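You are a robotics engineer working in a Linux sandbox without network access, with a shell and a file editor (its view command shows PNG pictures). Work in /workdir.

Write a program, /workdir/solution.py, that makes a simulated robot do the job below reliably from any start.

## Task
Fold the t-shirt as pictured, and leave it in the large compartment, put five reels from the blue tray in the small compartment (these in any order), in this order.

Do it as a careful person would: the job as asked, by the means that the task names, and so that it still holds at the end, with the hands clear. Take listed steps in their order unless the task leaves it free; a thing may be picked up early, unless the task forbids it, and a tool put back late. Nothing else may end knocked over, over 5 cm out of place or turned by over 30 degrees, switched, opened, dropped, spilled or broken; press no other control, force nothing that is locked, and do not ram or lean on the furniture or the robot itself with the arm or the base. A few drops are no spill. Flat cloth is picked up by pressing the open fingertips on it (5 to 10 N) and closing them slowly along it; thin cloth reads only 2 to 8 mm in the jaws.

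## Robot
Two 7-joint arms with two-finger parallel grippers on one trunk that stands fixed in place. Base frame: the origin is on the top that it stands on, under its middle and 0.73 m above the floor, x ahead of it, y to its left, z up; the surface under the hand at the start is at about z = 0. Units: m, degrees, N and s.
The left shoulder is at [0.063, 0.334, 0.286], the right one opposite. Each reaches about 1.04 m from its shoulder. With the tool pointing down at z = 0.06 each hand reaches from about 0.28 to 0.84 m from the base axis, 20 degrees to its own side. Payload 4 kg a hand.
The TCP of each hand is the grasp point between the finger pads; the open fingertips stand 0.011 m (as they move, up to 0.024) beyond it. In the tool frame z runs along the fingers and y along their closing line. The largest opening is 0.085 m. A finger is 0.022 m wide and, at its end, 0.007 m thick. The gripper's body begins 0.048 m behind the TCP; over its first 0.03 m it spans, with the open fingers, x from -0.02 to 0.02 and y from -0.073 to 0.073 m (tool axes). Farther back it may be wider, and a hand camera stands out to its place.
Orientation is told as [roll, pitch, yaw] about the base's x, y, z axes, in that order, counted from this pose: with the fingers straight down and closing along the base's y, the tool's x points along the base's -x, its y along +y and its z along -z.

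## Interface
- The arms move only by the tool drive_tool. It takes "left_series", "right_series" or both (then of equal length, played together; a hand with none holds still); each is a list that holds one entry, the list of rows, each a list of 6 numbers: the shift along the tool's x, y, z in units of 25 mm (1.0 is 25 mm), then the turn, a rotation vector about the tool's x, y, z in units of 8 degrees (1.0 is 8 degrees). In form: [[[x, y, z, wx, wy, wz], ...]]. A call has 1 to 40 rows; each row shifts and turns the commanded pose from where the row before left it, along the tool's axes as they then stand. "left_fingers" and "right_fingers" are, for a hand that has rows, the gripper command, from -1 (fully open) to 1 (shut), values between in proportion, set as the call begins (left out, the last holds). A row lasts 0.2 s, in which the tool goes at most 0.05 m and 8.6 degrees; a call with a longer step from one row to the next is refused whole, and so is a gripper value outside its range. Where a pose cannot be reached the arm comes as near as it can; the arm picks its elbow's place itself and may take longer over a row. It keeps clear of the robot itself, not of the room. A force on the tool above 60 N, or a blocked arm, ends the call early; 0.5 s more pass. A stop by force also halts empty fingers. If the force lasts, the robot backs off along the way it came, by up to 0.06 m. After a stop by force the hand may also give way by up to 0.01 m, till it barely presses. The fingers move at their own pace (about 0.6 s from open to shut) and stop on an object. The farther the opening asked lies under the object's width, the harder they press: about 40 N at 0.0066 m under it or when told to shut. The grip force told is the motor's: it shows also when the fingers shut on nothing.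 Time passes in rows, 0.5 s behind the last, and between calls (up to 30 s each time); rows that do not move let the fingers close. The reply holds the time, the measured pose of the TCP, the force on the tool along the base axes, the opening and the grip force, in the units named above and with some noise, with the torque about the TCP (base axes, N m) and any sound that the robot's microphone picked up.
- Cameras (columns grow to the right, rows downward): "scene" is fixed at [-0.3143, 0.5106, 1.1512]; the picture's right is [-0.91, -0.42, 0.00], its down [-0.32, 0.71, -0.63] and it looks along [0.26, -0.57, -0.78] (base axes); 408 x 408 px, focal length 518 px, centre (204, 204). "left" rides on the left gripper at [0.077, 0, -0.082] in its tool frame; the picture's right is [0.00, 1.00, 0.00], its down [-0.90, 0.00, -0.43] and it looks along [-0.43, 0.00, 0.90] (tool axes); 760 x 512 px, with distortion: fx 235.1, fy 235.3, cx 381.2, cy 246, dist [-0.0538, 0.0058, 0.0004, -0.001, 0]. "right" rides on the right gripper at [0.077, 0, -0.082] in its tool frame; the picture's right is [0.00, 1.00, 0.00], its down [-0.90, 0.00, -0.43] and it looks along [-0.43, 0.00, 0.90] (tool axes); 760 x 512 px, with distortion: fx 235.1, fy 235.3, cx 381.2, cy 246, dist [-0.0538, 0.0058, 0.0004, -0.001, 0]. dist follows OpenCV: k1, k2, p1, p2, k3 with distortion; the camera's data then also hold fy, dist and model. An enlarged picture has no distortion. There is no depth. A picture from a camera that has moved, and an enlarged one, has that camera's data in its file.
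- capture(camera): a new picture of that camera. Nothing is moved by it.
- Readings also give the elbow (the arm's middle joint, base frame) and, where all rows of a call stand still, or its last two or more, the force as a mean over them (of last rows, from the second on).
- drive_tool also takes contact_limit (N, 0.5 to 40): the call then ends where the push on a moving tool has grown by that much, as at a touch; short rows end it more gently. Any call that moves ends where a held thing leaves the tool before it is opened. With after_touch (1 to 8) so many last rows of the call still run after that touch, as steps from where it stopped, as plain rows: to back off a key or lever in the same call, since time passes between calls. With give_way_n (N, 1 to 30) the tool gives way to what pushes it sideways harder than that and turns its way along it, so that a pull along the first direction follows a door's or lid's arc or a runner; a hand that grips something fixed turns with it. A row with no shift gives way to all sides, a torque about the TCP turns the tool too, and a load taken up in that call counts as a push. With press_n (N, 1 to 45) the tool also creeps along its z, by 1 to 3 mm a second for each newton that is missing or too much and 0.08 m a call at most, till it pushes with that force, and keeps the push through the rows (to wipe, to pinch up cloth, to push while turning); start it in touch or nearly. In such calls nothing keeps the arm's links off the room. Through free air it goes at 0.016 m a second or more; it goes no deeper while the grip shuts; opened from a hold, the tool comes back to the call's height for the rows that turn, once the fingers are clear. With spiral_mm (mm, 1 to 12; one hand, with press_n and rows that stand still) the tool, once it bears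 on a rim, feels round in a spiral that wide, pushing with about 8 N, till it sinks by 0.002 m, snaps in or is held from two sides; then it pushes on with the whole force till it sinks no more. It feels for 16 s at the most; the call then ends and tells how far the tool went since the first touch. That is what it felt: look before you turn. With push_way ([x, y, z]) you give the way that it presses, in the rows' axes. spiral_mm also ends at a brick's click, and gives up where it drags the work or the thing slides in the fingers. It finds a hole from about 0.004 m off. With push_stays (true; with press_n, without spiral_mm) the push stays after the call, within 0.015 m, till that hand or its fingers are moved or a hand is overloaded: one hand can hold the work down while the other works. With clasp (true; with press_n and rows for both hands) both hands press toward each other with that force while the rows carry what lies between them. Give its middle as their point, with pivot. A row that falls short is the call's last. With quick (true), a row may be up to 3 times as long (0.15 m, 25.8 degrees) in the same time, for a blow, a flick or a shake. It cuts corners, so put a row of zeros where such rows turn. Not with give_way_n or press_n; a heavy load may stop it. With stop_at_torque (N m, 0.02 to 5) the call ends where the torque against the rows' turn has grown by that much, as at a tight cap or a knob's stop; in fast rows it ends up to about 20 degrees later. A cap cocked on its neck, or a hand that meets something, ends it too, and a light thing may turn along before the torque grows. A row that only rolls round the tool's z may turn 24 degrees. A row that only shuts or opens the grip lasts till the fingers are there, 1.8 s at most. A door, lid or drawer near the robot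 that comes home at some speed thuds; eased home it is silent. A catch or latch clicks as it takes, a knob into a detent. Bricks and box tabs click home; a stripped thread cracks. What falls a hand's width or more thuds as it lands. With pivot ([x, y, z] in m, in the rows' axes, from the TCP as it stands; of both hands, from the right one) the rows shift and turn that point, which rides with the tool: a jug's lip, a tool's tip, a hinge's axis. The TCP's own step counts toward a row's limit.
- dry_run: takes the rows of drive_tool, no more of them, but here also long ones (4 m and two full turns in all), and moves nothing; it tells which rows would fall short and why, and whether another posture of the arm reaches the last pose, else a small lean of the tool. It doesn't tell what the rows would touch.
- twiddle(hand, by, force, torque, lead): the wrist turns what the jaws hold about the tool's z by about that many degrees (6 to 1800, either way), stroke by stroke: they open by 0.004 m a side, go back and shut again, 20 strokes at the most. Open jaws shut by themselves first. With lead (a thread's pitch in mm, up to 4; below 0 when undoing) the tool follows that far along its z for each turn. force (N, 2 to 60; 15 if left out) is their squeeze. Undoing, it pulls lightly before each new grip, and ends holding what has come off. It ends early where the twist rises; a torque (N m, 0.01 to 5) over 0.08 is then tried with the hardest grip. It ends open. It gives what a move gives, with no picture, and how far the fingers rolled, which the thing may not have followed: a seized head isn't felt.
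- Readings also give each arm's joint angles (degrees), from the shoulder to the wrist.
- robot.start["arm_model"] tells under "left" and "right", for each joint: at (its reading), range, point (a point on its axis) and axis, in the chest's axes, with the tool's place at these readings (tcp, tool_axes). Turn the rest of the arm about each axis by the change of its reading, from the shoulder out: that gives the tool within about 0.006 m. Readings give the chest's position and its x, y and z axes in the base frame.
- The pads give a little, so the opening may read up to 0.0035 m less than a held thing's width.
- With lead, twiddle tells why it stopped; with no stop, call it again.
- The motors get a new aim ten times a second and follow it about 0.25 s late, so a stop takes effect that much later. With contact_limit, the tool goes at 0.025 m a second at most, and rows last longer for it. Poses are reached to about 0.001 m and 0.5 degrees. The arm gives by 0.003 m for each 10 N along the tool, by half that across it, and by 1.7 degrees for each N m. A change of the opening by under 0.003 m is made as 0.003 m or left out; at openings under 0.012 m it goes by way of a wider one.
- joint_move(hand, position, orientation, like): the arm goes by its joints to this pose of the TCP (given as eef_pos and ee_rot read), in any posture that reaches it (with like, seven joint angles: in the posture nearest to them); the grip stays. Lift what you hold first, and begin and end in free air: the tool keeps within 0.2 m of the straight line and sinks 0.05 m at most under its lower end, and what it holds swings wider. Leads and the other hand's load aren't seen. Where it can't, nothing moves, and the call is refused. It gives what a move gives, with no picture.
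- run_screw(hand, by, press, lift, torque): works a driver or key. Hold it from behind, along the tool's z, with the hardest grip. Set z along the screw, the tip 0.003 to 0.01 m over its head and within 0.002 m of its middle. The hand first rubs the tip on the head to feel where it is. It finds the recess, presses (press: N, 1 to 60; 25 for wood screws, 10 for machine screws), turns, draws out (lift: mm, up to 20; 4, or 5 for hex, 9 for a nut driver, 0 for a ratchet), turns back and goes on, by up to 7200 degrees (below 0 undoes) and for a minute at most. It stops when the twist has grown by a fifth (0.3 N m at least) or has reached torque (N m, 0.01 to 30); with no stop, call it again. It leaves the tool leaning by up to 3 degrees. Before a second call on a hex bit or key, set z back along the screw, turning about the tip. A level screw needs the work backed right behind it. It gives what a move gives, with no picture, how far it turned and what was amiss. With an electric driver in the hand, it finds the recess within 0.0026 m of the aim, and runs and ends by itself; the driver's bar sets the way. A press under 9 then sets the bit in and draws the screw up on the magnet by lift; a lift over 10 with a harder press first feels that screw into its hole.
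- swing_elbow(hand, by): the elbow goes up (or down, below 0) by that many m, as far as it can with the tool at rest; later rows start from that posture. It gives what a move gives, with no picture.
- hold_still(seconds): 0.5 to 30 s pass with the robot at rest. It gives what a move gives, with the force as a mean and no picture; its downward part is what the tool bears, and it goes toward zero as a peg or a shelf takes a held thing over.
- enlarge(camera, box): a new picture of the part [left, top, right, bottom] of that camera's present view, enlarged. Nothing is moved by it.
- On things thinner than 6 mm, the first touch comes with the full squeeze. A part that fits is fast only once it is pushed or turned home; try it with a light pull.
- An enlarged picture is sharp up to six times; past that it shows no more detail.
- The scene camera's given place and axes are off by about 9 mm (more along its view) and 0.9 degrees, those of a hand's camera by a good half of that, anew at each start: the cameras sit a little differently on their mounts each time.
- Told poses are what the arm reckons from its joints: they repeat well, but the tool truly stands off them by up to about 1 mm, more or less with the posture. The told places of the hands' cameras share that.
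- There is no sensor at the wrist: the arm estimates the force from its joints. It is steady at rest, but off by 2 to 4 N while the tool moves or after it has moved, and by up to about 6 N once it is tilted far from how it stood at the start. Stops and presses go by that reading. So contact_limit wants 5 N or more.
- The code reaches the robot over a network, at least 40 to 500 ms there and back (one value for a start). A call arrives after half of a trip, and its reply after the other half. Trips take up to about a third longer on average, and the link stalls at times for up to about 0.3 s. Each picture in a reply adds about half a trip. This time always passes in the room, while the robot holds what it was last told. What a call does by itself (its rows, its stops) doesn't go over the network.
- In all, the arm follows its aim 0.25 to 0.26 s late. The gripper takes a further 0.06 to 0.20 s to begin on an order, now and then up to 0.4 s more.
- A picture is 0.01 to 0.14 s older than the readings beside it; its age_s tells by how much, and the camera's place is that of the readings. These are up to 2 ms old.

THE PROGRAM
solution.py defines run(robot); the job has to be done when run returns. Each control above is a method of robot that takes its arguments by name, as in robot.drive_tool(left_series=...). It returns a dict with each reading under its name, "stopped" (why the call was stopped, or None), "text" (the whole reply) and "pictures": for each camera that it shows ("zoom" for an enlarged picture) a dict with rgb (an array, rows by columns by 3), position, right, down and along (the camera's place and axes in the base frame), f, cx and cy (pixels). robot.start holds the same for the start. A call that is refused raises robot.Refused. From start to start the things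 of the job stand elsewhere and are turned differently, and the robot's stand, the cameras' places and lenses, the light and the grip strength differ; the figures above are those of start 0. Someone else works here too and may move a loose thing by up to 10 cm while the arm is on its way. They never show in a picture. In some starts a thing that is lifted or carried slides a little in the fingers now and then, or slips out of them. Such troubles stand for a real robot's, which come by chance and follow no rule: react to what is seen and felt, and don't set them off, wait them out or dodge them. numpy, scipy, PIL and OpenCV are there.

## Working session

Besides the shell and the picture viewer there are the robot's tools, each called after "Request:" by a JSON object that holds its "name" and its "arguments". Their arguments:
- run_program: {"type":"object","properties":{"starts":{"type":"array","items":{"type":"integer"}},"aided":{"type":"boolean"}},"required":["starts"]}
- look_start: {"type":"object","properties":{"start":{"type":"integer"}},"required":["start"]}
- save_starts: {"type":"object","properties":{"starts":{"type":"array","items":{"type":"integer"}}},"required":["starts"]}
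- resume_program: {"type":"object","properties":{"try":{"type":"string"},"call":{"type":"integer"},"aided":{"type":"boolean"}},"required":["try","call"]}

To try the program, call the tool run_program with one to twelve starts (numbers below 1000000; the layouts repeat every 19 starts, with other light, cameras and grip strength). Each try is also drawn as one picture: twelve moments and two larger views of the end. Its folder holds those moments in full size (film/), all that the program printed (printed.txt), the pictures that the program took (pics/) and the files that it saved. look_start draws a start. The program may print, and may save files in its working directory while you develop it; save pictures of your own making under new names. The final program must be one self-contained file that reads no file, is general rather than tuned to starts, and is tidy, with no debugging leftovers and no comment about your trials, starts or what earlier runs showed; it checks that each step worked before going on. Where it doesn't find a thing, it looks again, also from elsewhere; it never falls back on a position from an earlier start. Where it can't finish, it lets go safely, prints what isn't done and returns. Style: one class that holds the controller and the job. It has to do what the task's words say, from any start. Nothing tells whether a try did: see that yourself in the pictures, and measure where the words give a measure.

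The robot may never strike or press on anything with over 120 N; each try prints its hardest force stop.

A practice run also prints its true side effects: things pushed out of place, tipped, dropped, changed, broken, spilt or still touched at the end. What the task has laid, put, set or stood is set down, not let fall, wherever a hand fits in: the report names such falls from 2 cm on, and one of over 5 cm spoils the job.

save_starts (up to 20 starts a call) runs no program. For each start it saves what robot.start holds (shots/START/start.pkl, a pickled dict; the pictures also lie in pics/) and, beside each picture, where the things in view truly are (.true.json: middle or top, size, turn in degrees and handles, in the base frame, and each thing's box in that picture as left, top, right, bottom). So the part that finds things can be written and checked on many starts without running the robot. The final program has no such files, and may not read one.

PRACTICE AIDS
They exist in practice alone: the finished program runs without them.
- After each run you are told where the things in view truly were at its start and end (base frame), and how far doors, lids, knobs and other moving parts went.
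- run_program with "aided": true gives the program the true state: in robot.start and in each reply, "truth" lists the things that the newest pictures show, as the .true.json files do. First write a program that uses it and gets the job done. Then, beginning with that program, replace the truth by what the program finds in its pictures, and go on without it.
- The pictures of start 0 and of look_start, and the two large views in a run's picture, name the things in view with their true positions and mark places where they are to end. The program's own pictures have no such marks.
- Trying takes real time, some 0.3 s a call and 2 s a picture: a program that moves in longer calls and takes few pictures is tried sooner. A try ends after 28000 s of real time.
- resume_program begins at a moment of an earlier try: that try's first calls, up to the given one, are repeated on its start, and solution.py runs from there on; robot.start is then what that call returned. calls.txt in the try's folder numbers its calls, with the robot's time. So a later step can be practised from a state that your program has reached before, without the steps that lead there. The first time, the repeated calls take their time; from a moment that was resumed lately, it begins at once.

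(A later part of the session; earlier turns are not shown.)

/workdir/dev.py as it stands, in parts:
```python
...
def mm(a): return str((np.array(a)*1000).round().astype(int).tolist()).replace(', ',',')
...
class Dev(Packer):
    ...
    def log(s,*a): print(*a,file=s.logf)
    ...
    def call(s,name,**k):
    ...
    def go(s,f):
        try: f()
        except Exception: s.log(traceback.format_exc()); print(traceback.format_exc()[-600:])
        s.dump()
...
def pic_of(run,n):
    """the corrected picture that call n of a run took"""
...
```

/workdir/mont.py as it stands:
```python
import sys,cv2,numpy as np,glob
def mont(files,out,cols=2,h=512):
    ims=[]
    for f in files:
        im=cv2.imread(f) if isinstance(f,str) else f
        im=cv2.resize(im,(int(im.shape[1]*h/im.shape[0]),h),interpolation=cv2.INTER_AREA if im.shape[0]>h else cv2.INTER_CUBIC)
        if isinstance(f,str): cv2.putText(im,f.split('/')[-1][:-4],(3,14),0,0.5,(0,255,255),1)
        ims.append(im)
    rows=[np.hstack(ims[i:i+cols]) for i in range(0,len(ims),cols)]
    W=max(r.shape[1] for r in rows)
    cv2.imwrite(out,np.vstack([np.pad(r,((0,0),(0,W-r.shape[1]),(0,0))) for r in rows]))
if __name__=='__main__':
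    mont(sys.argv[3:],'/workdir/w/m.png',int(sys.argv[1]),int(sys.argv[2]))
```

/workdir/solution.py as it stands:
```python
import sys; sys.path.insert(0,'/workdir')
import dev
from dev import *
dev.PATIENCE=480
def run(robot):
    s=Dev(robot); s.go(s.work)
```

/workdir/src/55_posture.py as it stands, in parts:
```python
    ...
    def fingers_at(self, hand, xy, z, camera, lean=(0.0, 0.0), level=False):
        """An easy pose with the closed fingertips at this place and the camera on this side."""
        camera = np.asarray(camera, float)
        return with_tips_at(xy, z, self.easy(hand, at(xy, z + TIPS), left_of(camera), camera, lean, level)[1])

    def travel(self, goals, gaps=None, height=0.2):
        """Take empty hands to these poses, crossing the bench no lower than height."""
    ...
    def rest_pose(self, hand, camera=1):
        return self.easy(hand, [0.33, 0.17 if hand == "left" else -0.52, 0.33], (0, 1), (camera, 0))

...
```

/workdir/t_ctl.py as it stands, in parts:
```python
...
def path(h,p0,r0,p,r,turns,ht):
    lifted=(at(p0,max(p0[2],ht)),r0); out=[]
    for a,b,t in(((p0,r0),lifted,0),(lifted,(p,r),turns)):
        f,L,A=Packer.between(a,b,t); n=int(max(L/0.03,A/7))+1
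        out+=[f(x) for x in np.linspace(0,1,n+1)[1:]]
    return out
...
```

View /workdir/w/m.png

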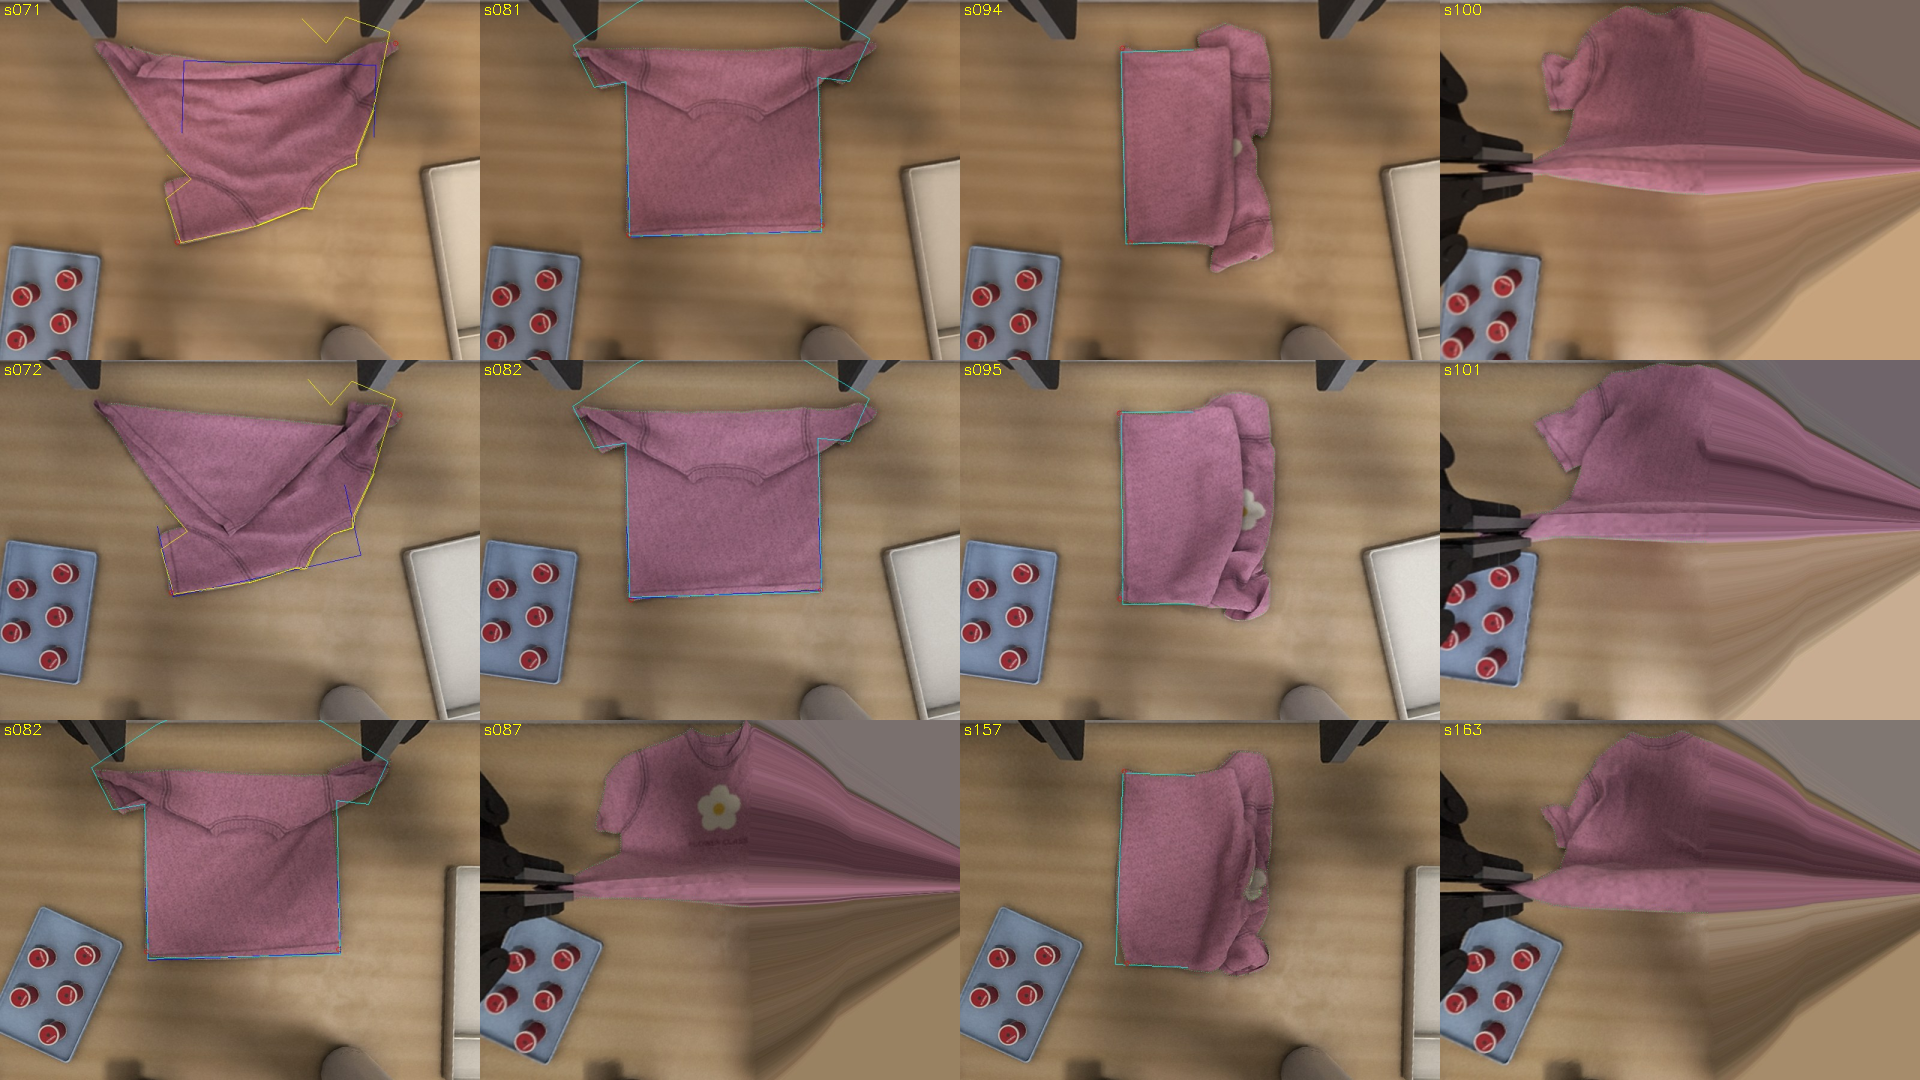

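```bash
cd /workdir && grep -v '^   S' runs/023_start27/log.txt | sed -n 28,100p | cut -c1-150; echo; grep -v '^   S' runs/023_start22/log.txt | grep -A50 'return_leaflet @' | cut -c1-150
```

```text
   refine leaflet [0.350,-0.180,12.000] -> [0.354,-0.178,12.028] true [0.357,-0.178,12.000]
   search kit tray ([0.185,-0.570,0.000],0.865)
   refine kit tray [0.185,-0.570,0.000] -> [0.195,-0.555,-2.872] true [0.194,-0.556,-3.000]
> park_leaflet @18 16s 
#19 24s/71 l [330,170,330] [0,0,180] F[-2,0,0] g85.1 q[36,0,5,101,0,77,-29] 
#19 24s/71 r [331,-520,330] [0,0,180] F[-2,2,-3] g85.1 q[-62,4,-28,98,2,78,32] 
>> slide_leaflet @19 24s left [0.448,-0.540,0.000]
#20 28s/76 l [307,150,127] [67,57,165] F[-2,-5,-2] g50.5 q[107,-85,127,141,-22,16,113] 
#21 28s capture left
   refine leaflet [0.354,-0.178,12.028] -> [0.354,-0.179,12.084] true [0.357,-0.178,12.000]
#22 29s/79 l [353,79,93] [68,57,166] F[-2,-3,-1] g50.5 q[120,-97,121,135,-23,4,112] 
#23 31s/81 l [357,32,82] [68,57,166] F[-2,-3,0] g50.5 q[127,-105,117,135,-22,-5,111] 
#24 32s/83 l [357,32,82] [68,57,166] F[-2,-3,0] g2.6 q[127,-105,117,135,-22,-5,111] 
#25 37s/93 l [494,-246,82] [67,57,153] F[-3,-2,1] g2.6 q[175,-97,106,82,-8,18,78] 
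#26 38s/96 l [494,-247,82] [67,57,153] F[-2,-4,-1] g50.2 q[175,-97,106,82,-9,17,78] 
#27 40s/97 l [469,-129,128] [67,57,153] F[-2,-5,-2] g50.2 q[158,-92,107,100,-7,16,76] 
#28 40s capture left
   refine leaflet [0.445,-0.451,-0.293] -> [0.443,-0.452,-0.609] true [0.447,-0.452,0.000]
#29 41s/100 l [469,-132,127] [68,57,154] F[-1,-4,-1] g50.2 q[159,-92,107,99,-8,18,78] 
#30 41s capture left
   refine leaflet [0.443,-0.452,-0.609] -> [0.443,-0.452,-0.564] true [0.447,-0.452,0.000]
#31 43s/104 l [499,-199,92] [67,57,152] F[-1,-3,0] g50.2 q[169,-95,107,86,-7,20,77] 
#32 44s/106 l [493,-246,82] [67,57,152] F[-2,-3,-2] g50.2 q[175,-98,105,82,-4,18,74] 
#33 46s/109 l [493,-246,82] [67,57,152] F[-1,-4,-2] g2.6 q[175,-98,105,82,-4,18,74] 
#34 47s/111 l [493,-251,82] [66,57,152] F[-2,-3,-2] g2.6 q[175,-100,101,81,10,18,62] 
#35 48s/113 l [493,-251,82] [66,57,152] F[-2,-3,-2] g50.5 q[175,-100,101,81,10,18,62] 
#36 50s/115 l [468,-134,127] [68,57,153] F[-1,-3,-2] g50.5 q[158,-95,103,100,11,16,60] 
#37 50s capture left
   refine leaflet [0.444,-0.455,-0.445] -> [0.443,-0.455,-0.625] true [0.446,-0.456,0.000]
#38 52s/119 l [469,-136,127] [68,57,154] F[-1,-4,-2] g50.5 q[158,-96,102,99,13,17,58] 
#39 52s capture left
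   refine leaflet [0.443,-0.455,-0.625] -> [0.443,-0.455,-0.554] true [0.446,-0.456,0.000]
#40 53s/123 l [498,-202,92] [66,57,152] F[-2,-3,-1] g50.5 q[168,-99,102,86,11,20,61] 
#41 55s/125 l [493,-250,83] [66,57,152] F[-1,-2,-2] g50.5 q[175,-100,101,81,11,18,61] 
#42 56s/129 l [493,-250,82] [66,57,152] F[-2,-3,-2] g2.6 q[175,-100,101,81,11,18,61] 
#43 57s/132 l [493,-253,82] [66,57,152] F[-2,-4,-2] g2.6 q[175,-102,98,81,22,19,52] 
#44 58s/134 l [494,-253,83] [66,57,152] F[-2,-4,-1] g50.2 q[175,-102,98,81,22,19,52] 
#45 60s/136 l [468,-136,127] [67,57,153] F[-2,-4,-1] g50.2 q[158,-98,100,100,22,17,49] 
#46 60s capture left
   refine leaflet [0.444,-0.457,-0.522] -> [0.443,-0.458,-0.507] true [0.446,-0.458,0.000]
#47 62s/140 l [468,-137,128] [68,57,154] F[-2,-4,-2] g50.2 q[158,-98,99,100,23,17,48] 
#48 62s capture left
   refine leaflet [0.443,-0.458,-0.507] -> [0.443,-0.458,-0.465] true [0.446,-0.458,0.000]
#49 63s/143 l [498,-206,92] [67,57,153] F[-1,-3,-1] g50.2 q[168,-103,97,85,24,21,50] 
#50 65s/144 l [492,-252,82] [67,57,153] F[-1,-3,-2] g50.2 q[175,-104,97,81,24,19,50] 
#51 66s/146 l [492,-253,82] [67,57,152] F[0,-3,-2] g2.6 q[175,-104,97,81,24,19,50] 
#52 67s/149 l [492,-255,82] [67,57,152] F[-1,-3,-1] g2.6 q[175,-106,92,81,38,21,40] 
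#53 68s/151 l [492,-255,82] [67,57,152] F[-1,-3,-1] g50.2 q[175,-106,92,81,38,21,40] 
#54 70s/153 l [467,-138,127] [67,57,153] F[0,-4,-1] g50.2 q[158,-101,96,100,38,19,36] 
#55 70s capture left
   refine leaflet [0.443,-0.459,-0.466] -> [0.442,-0.460,-0.430] true [0.446,-0.460,0.000]
<< slide_leaflet FAILED @55 the leaflet did not follow the hand
< park_leaflet FAILED @55 the leaflet did not follow the hand
> let_go @55 70s 
#56 71s/156 l [467,-138,127] [67,57,153] F[0,-4,-1] g70.0 q[158,-101,96,100,37,19,36] 
#56 71s/156 r [330,-520,330] [0,0,-180] F[-2,3,-3] g85.1 q[-62,4,-28,98,2,78,33] 
#57 73s/159 l [467,-138,207] [67,57,153] F[-2,-4,-2] g70.0 q[158,-91,92,101,33,19,30] 
#57 73s/159 r [330,-520,410] [0,0,-180] F[-2,0,-3] g85.1 q[-61,3,-27,84,1,92,33] 
> return_leaflet @57 73s 
#58 75s/162 l [331,171,328] [1,0,-180] F[0,0,0] g70.0 q[119,-8,83,103,7,77,-38] 
#58 75s/162 r [330,-520,329] [0,0,-180] F[-1,0,0] g85.1 q[-59,4,-26,98,2,77,32] 
#59 81s/167 lJ [331,171,329] [1,0,-180] F[0,-1,1] g70.0 q[52,0,23,102,0,77,-29] 
>> slide_leaflet @59 81s left [0.354,-0.178,12.028]
#60 84s/173 l [467,-139,127] [68,58,154] F[-1,-3,-2] g50.2 q[-11,80,-56,97,-59,27,118] 
#61 84s capture left
   refine leaflet [0.442,-0.460,-0.430] -> [0.443,-0.460,-0.411] true [0.446,-0.460,0.000]
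#62 86s/179 l [498,-207,92] [66,57,152] F[-1,-2,-1] g50.2 q[0,83,-52,83,-56,30,112] 
#63 87s/181 l [491,-256,83] [66,57,152] F[-2,-3,-2] g50.2 q[4,86,-54,78,-57,27,112] 
#64 88s/184 l [491,-256,83] [66,57,152] F[-1,-3,-2] g2.6 q[4,86,-54,78,-57,27,112] 
#65 92s/194 l [359,34,83] [67,57,165] F[0,-3,0] g2.6 q[-50,107,-67,132,-58,-8,145] 
#66 94s/197 l [359,33,82] [67,57,165] F[-2,-4,-2] g50.2 q[-50,107,-67,131,-58,-8,145] 
#67 95s/199 l [309,151,128] [67,57,166] F[-1,-3,-2] g50.2 q[-64,78,-46,139,-49,24,138] 
#68 95s capture left

> return_leaflet @211 515s 
#212 517s/4086 l [329,170,330] [0,0,-180] F[1,1,-1] g60.1 q[35,0,5,101,0,77,-31] 
#212 517s/4086 r [329,-520,330] [0,0,180] F[2,-1,0] g60.3 q[10,2,48,100,-2,78,38] 
#213 521s/4090 rJ [330,-520,330] [0,0,180] F[0,1,-1] g60.3 q[-41,3,-6,98,0,78,34] 
>> slide_leaflet @213 521s right [0.448,-0.540,0.000]
#214 524s/4094 r [468,-653,128] [68,58,154] F[0,0,1] g50.4 q[30,74,53,106,45,36,-110] 
#215 524s capture right
   refine leaflet [0.448,-0.974,0.462] -> [0.449,-0.973,0.626] true [0.453,-0.976,1.000]
#216 526s/4097 r [499,-719,93] [67,57,154] F[0,0,0] g50.4 q[21,80,54,97,45,33,-109] 
#217 528s/4098 r [495,-768,82] [67,57,154] F[0,2,-1] g50.4 q[16,83,55,95,48,29,-111] 
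#218 529s/4101 r [495,-768,82] [67,57,154] F[0,1,-1] g2.8 q[16,83,55,95,48,29,-111] 
#219 534s/4118 r [496,-336,83] [67,57,153] F[2,0,0] g2.8 q[50,76,35,78,24,82,-105] 
#220 536s/4124 r [496,-336,83] [67,57,153] F[1,0,2] g50.0 q[50,76,35,79,24,82,-105] 
#221 537s/4126 r [471,-219,127] [67,57,153] F[0,-1,1] g50.0 q[58,74,34,68,21,99,-103] 
#222 537s capture right
   refine leaflet [0.448,-0.540,-0.279] -> [0.445,-0.543,-0.147] true [0.450,-0.543,0.000]
#223 539s/4129 r [472,-219,226] [67,57,153] F[1,0,0] g50.0 q[59,64,36,69,26,104,-97] 
#224 542s/4134 r [330,-519,330] [0,0,-180] F[0,0,0] g50.0 q[-9,2,27,99,-1,77,37] 
<< slide_leaflet [0.449,-0.973,0.626]
>> slide_leaflet @224 542s left [0.423,-0.193,1.364]
#225 545s/4137 l [467,-222,129] [68,57,154] F[3,0,-1] g50.0 q[-5,92,-74,89,-13,13,78] 
#226 545s capture left
   refine leaflet [0.445,-0.543,-0.147] -> [0.446,-0.540,-0.003] true [0.450,-0.543,0.000]
#227 547s/4140 l [499,-286,92] [67,57,153] F[2,1,0] g50.0 q[4,96,-73,73,-12,18,77] 
#228 548s/4141 l [493,-335,82] [67,57,154] F[2,0,0] g50.0 q[10,97,-74,66,-12,18,77] 
#229 549s/4145 l [494,-335,82] [67,57,154] F[2,0,0] g2.8 q[10,97,-74,66,-12,18,77] 
#230 553s/4169 l [467,14,82] [67,57,155] F[3,0,0] g2.8 q[-36,94,-65,103,-7,27,84] 
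#231 554s/4175 l [466,14,83] [67,57,155] F[3,-1,-1] g50.0 q[-36,94,-66,103,-7,27,84] 
#232 556s/4179 l [438,131,128] [67,57,155] F[1,0,-1] g50.0 q[-52,85,-64,108,-7,39,84] 
#233 556s capture left
   refine leaflet [0.425,-0.192,1.457] -> None true [0.428,-0.195,2.000]
#234 558s/4183 l [439,130,126] [68,57,155] F[2,0,0] g50.0 q[-52,86,-64,108,-7,39,84] 
#235 558s capture left
   refine leaflet [0.425,-0.192,1.457] -> None true [0.428,-0.195,2.000]
>>> look_for @235 558s leaflet -0.192
#236 561s/4188 l [330,169,332] [0,0,-180] F[0,-1,0] g50.0 q[-5,2,-37,100,1,78,-32] 
#237 564s/4191 l [300,-190,330] [0,17,180] F[0,0,-1] g85.3 q[56,37,-38,58,39,89,-88] 
#238 564s capture left
   search leaflet ([0.425,-0.210,6.000],0.866)
   refine leaflet [0.425,-0.210,6.000] -> [0.427,-0.198,1.882] true [0.428,-0.195,2.000]
#239 567s/4197 l [329,168,329] [0,0,180] F[0,0,-3] g85.3 q[-6,2,-38,100,1,77,-32] 
#240 570s/4201 l [439,126,126] [68,57,156] F[2,1,1] g50.0 q[-52,86,-64,109,-8,38,85] 
#241 570s capture left
   refine leaflet [0.427,-0.198,1.882] -> None true [0.428,-0.195,2.000]
>>> look_for @241 570s leaflet -0.198
#242 573s/4206 l [330,169,332] [0,0,-180] F[0,1,-2] g50.0 q[-4,2,-36,100,1,78,-32] 
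#243 575s/4208 l [297,-198,329] [0,17,180] F[0,1,-1] g85.3 q[58,37,-34,57,37,89,-87] 
#244 575s capture left
   search leaflet ([0.425,-0.210,6.000],0.866)
   refine leaflet [0.425,-0.210,6.000] -> [0.427,-0.199,1.878] true [0.428,-0.195,2.000]
#245 578s/4213 l [330,170,330] [0,0,180] F[0,-2,-2] g85.3 q[1,1,-29,100,0,77,-31] 
```

```bash
cd /workdir && python3 - <<'E'
from dev import *
from mont import mont
ims=[]
for run,n in (('023_start22',233),('023_start22',226),('023_start27',21),('023_start27',68)):
    c=pic_of(run,n); ims.append(c['rgb'][...,::-1].copy())
mont(ims,'w/m.png',2,480)
E
grep -A12 'slide_leaflet @19' runs/023_start20/log.txt | cut -c1-200
```

```text
>> slide_leaflet @19 29s left [0.448,-0.540,0.000]
#20 35s/69 l [88,529,304] [-12,68,82] F[1,-6,-1] g50.5 q[-85,36,7,95,-6,117,-175] 
<< slide_leaflet FAILED @20 the left hand fell short of its goal
< park_leaflet FAILED @20 the left hand fell short of its goal
> let_go @20 35s 
#21 36s/71 l [88,529,304] [-12,68,82] F[1,-6,-1] g70.5 q[-85,36,7,95,-6,117,-175] 
#21 36s/71 r [330,-521,330] [0,0,180] F[-1,-1,0] g85.3 q[-63,4,-30,98,2,77,32] 
#22 37s/73 l [89,528,305] [-12,68,82] F[0,-5,-2] g70.5 q[-84,36,7,95,-6,117,-175] 
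#22 37s/73 r [330,-521,346] [0,0,180] F[0,-1,-2] g85.3 q[-63,4,-30,95,1,80,33] 
> return_leaflet @22 37s 
#23 42s/78 l [332,171,329] [-1,0,-180] F[1,0,1] g70.5 q[-78,-17,-86,99,-16,81,-5] 
#23 42s/78 r [330,-520,330] [0,0,180] F[0,-1,-1] g85.3 q[-63,4,-30,98,2,78,32] 
#24 47s/82 lJ [332,171,329] [0,0,-180] F[-1,1,0] g70.5 q[4,2,-27,100,1,77,-32] 
```

View /workdir/w/m.png

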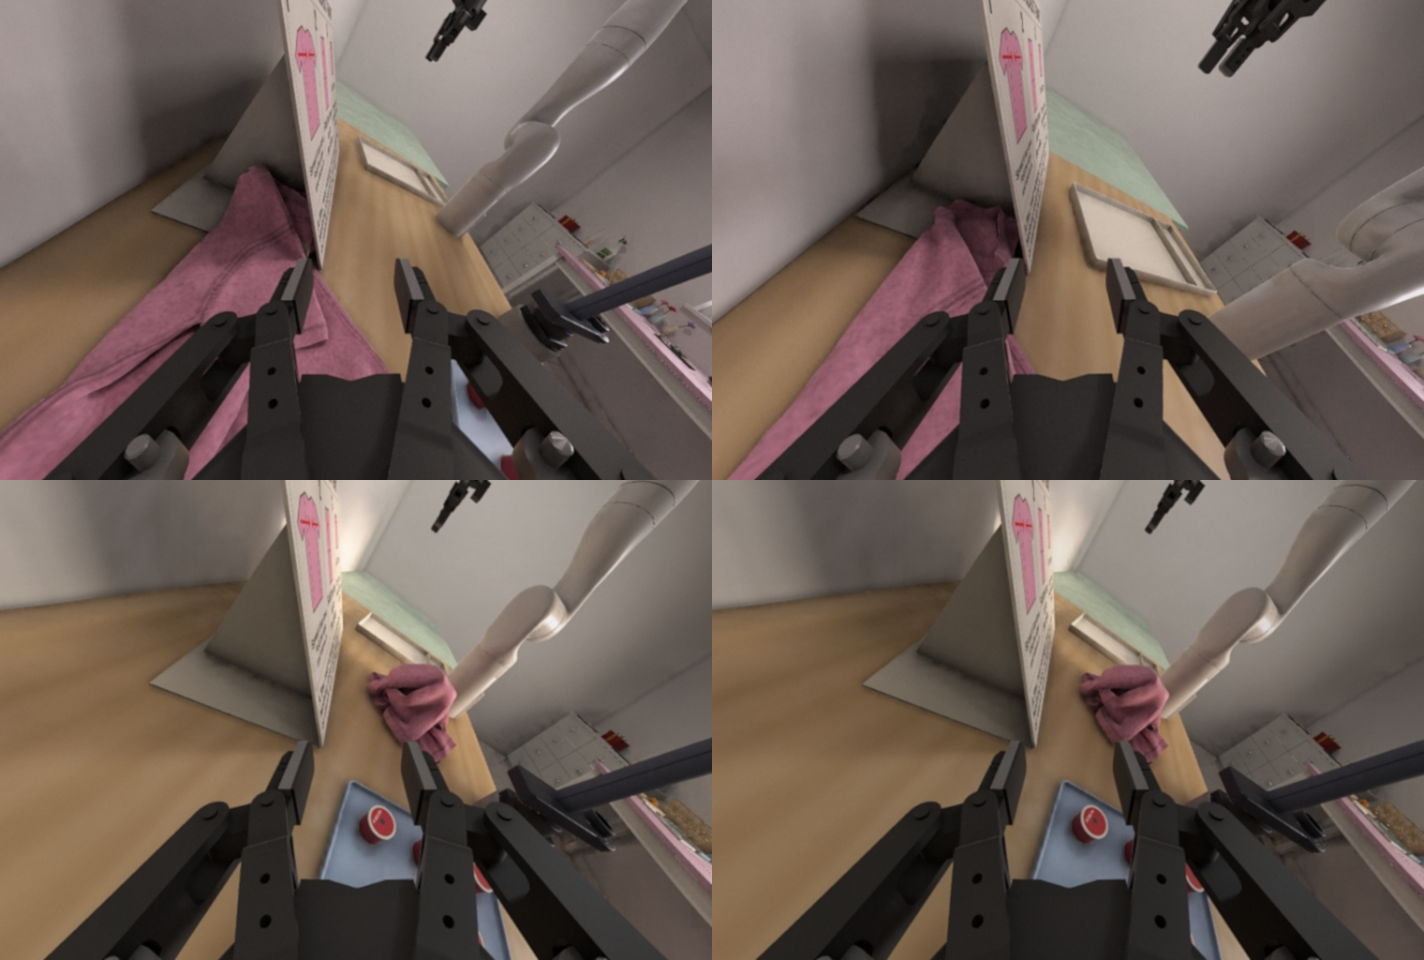

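```bash
cd /workdir && cat > exp16.py <<'E'
import sys; sys.path.insert(0,'/workdir')
import dev
from dev import *
def run(robot):
    s=Dev(robot)
    def sw(h,by):
        try: s.call('swing_elbow',hand=h,by=by); s.log('   elbow',mm(s.state[h+'_elbow']), s.state['text'][:0])
        except Failed as e: s.log('refused',e)
    def f():
        s.travel({h:s.rest_pose(h) for h in HANDS},dict.fromkeys(HANDS,OPEN),0.35)
        sw('right',0.3)
        s.travel({'left':(np.array([0.375,-0.15,0.39]),rpy(0,5,0))},height=0.35); sw('left',0.3); sw('left',-0.05); sw('left',0.3)
        s.travel({'left':s.fingers_at('left',(0.5,0.33),0.1,(0,-1))},height=0.33); sw('left',0.3)
        s.travel({'left':s.rest_pose('left')},height=0.15); sw('left',0.3)
        s.travel({'left':s.fingers_at('left',(0.4,0.1),0.15,(0,-1))},height=0.15); sw('left',0.3); sw('left',-0.1); sw('left',0.3)
        s.travel({'right':s.fingers_at('right',(0.2,-0.29),0.2,(0,1))},height=0.2); sw('right',0.3)
        s.travel({'right':s.fingers_at('right',(0.3,-0.29),0.3,(0,1))},height=0.2); sw('right',0.3)
        for rows in ([[0,0,0,0,0,20]],[[0,0,0,0,0,-20]],[[0,0,0,0,0,10]]*4,[[0,0,-8,0,0,0]]*2):
            t=time.time(); r=robot.dry_run(right_series=[rows]); s.log(time.time()-t,{k:v for k,v in r.items() if k!='pictures'})
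    s.go(f)
E
cp exp16.py solution.py
```

```text
(no output)
```

Request:
{"name": "run_program", "arguments": {"starts": [0]}}

```text
start 0: the program ran to its end; ended at 42 s after 22 calls; force stops 0; side effects: none; picture: runs/024_start0/film.png
truly, at the start (base frame, m): pink t-shirt middle [0.192, -0.151, 0.032], its own corners (two of the hem, then the upper outer ends) [[0.113, -0.155, 0.001], [0.185, -0.146, 0.001], [0.241, -0.249, 0.001], [0.137, -0.074, 0.001]], the middle of its top edge [0.276, -0.173, 0.005], 21% lying open; reel middle [0.089, 0.185, 0.015], turned 173.0 degrees; small compartment top [0.011, -0.583, 0.004], turned -92.0 degrees; reel middle [0.053, 0.12, 0.015], turned 148.0 degrees; reel middle [0.159, 0.183, 0.015], turned -137.0 degrees; reel middle [0.192, 0.116, 0.015], turned -112.0 degrees; reel middle [0.122, 0.118, 0.015], turned -162.0 degrees; folding leaflet middle [0.509, -0.284, 0.133], turned -86.0 degrees; kit tray middle [0.148, -0.587, 0.011], turned -92.0 degrees
truly, at the end (base frame, m): large compartment top [0.187, -0.588, 0.004], turned -92.0 degrees; pink t-shirt middle [0.192, -0.151, 0.032], its own corners (two of the hem, then the upper outer ends) [[0.113, -0.155, 0.001], [0.185, -0.146, 0.001], [0.241, -0.249, 0.001], [0.137, -0.074, 0.001]], the middle of its top edge [0.276, -0.173, 0.005], 21% lying open; reel middle [0.089, 0.185, 0.015], turned 173.0 degrees; small compartment top [0.011, -0.583, 0.004], turned -92.0 degrees; reel middle [0.053, 0.12, 0.015], turned 148.0 degrees; reel middle [0.159, 0.183, 0.015], turned -137.0 degrees; reel middle [0.192, 0.116, 0.015], turned -112.0 degrees; reel middle [0.122, 0.118, 0.015], turned -162.0 degrees; folding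 leaflet middle [0.509, -0.284, 0.133], turned -86.0 degrees; blue tray middle [0.123, 0.151, 0.005], turned -92.0 degrees
```

```bash
cd /workdir && cat runs/024_start0/log.txt | cut -c1-900
```

```text
#1 4s/6 l [330,170,330] [0,0,-180] F[0,-1,2] g85.3 q[104,30,112,103,-27,89,10] 
#1 4s/6 r [330,-520,330] [0,0,180] F[-1,0,2] g85.3 q[-99,28,-95,97,28,85,1] 
#2 6s/9 r [330,-520,330] [0,0,180] F[-2,1,2] g85.3 q[-76,5,-45,98,4,77,30] 
   elbow [62,-368,705] 
#3 10s/15 l [375,-150,390] [0,5,0] F[0,-1,1] g85.3 q[62,45,37,25,-32,116,132] 
#4 11s/17 l [375,-150,390] [0,5,0] F[-1,-1,1] g85.3 q[60,45,30,25,-27,115,130] 
   elbow [211,71,581] 
#5 15s/22 l [375,-150,390] [0,5,0] F[-1,0,1] g85.3 q[53,44,-3,24,-2,113,123] 
   elbow [241,95,585] 
#6 16s/24 l [375,-150,390] [0,5,0] F[-1,0,1] g85.3 q[53,44,-3,24,-2,113,123] 
   elbow [241,95,585] 
#7 20s/28 l [500,330,127] [0,0,90] F[1,0,1] g85.3 q[13,30,19,104,-13,47,102] 
#8 20s/30 l [500,330,127] [0,0,90] F[1,0,1] g85.3 q[13,30,19,104,-13,47,102] 
   elbow [269,286,648] 
#9 24s/35 l [331,171,330] [0,0,180] F[0,1,2] g85.3 q[107,25,108,102,-23,86,5] 
#10 25s/37 l [330,172,330] [0,0,180] F[1,0,0] g85.3 q[120,8,102,102,-8,79,-16] 
   elbow [38,267,702] 
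#11 28s/40 l [400,101,174] [0,0,90] F[0,0,0] g85.3 q[45,22,16,105,-7,53,63] 
#12 29s/42 l [400,101,173] [0,0,90] F[0,0,0] g85.3 q[45,22,16,105,-7,53,63] 
   elbow [179,216,673] 
#13 32s/45 l [400,100,174] [0,0,90] F[-2,0,0] g85.3 q[83,45,83,106,-47,73,104] 
   elbow [108,29,577] 
#14 34s/49 l [400,100,174] [0,0,90] F[1,0,1] g85.3 q[51,23,24,105,-11,53,67] 
   elbow [170,201,671] 
#15 37s/53 r [206,-289,224] [-14,-4,-90] F[-2,-2,1] g85.3 q[-54,-5,-62,127,-3,69,84] 
#16 38s/55 r [206,-289,224] [-14,-4,-90] F[-2,-2,1] g85.3 q[-54,-5,-62,127,-3,69,84] 
   elbow [24,-295,704] 
#17 40s/57 r [300,-290,324] [0,0,-90] F[-2,-1,-1] g85.3 q[-54,-13,-48,110,-10,79,98] 
#18 41s/60 r [299,-290,324] [0,0,-90] F[-1,0,-1] g85.3 q[-39,-10,-38,110,-6,78,92] 
   elbow [-9,-283,698] 
0.4203357696533203 {'stopped': None, 'text': 'every row is in reach', 'every row is in reach': ''}
0.4041733741760254 {'stopped': None, 'text': 'every row is in reach', 'every row is in reach': ''}
0.3929257392883301 {'stopped': None, 'text': 'every row is in reach', 'every row is in reach': ''}
0.9376220703125 {'stopped': None, 'text': 'right hand would fall short: row 2 (row 2: joint 6 at its end (1 is at the shoulder); short by 0.184 m and 0.0 degrees; no clear posture reaches the last pose from here)', 'right hand would fall short': 'row 2 (row 2: joint 6 at its end (1 is at the shoulder); short by 0.184 m and 0.0 degrees; no clear posture reaches the last pose from here)'}
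```

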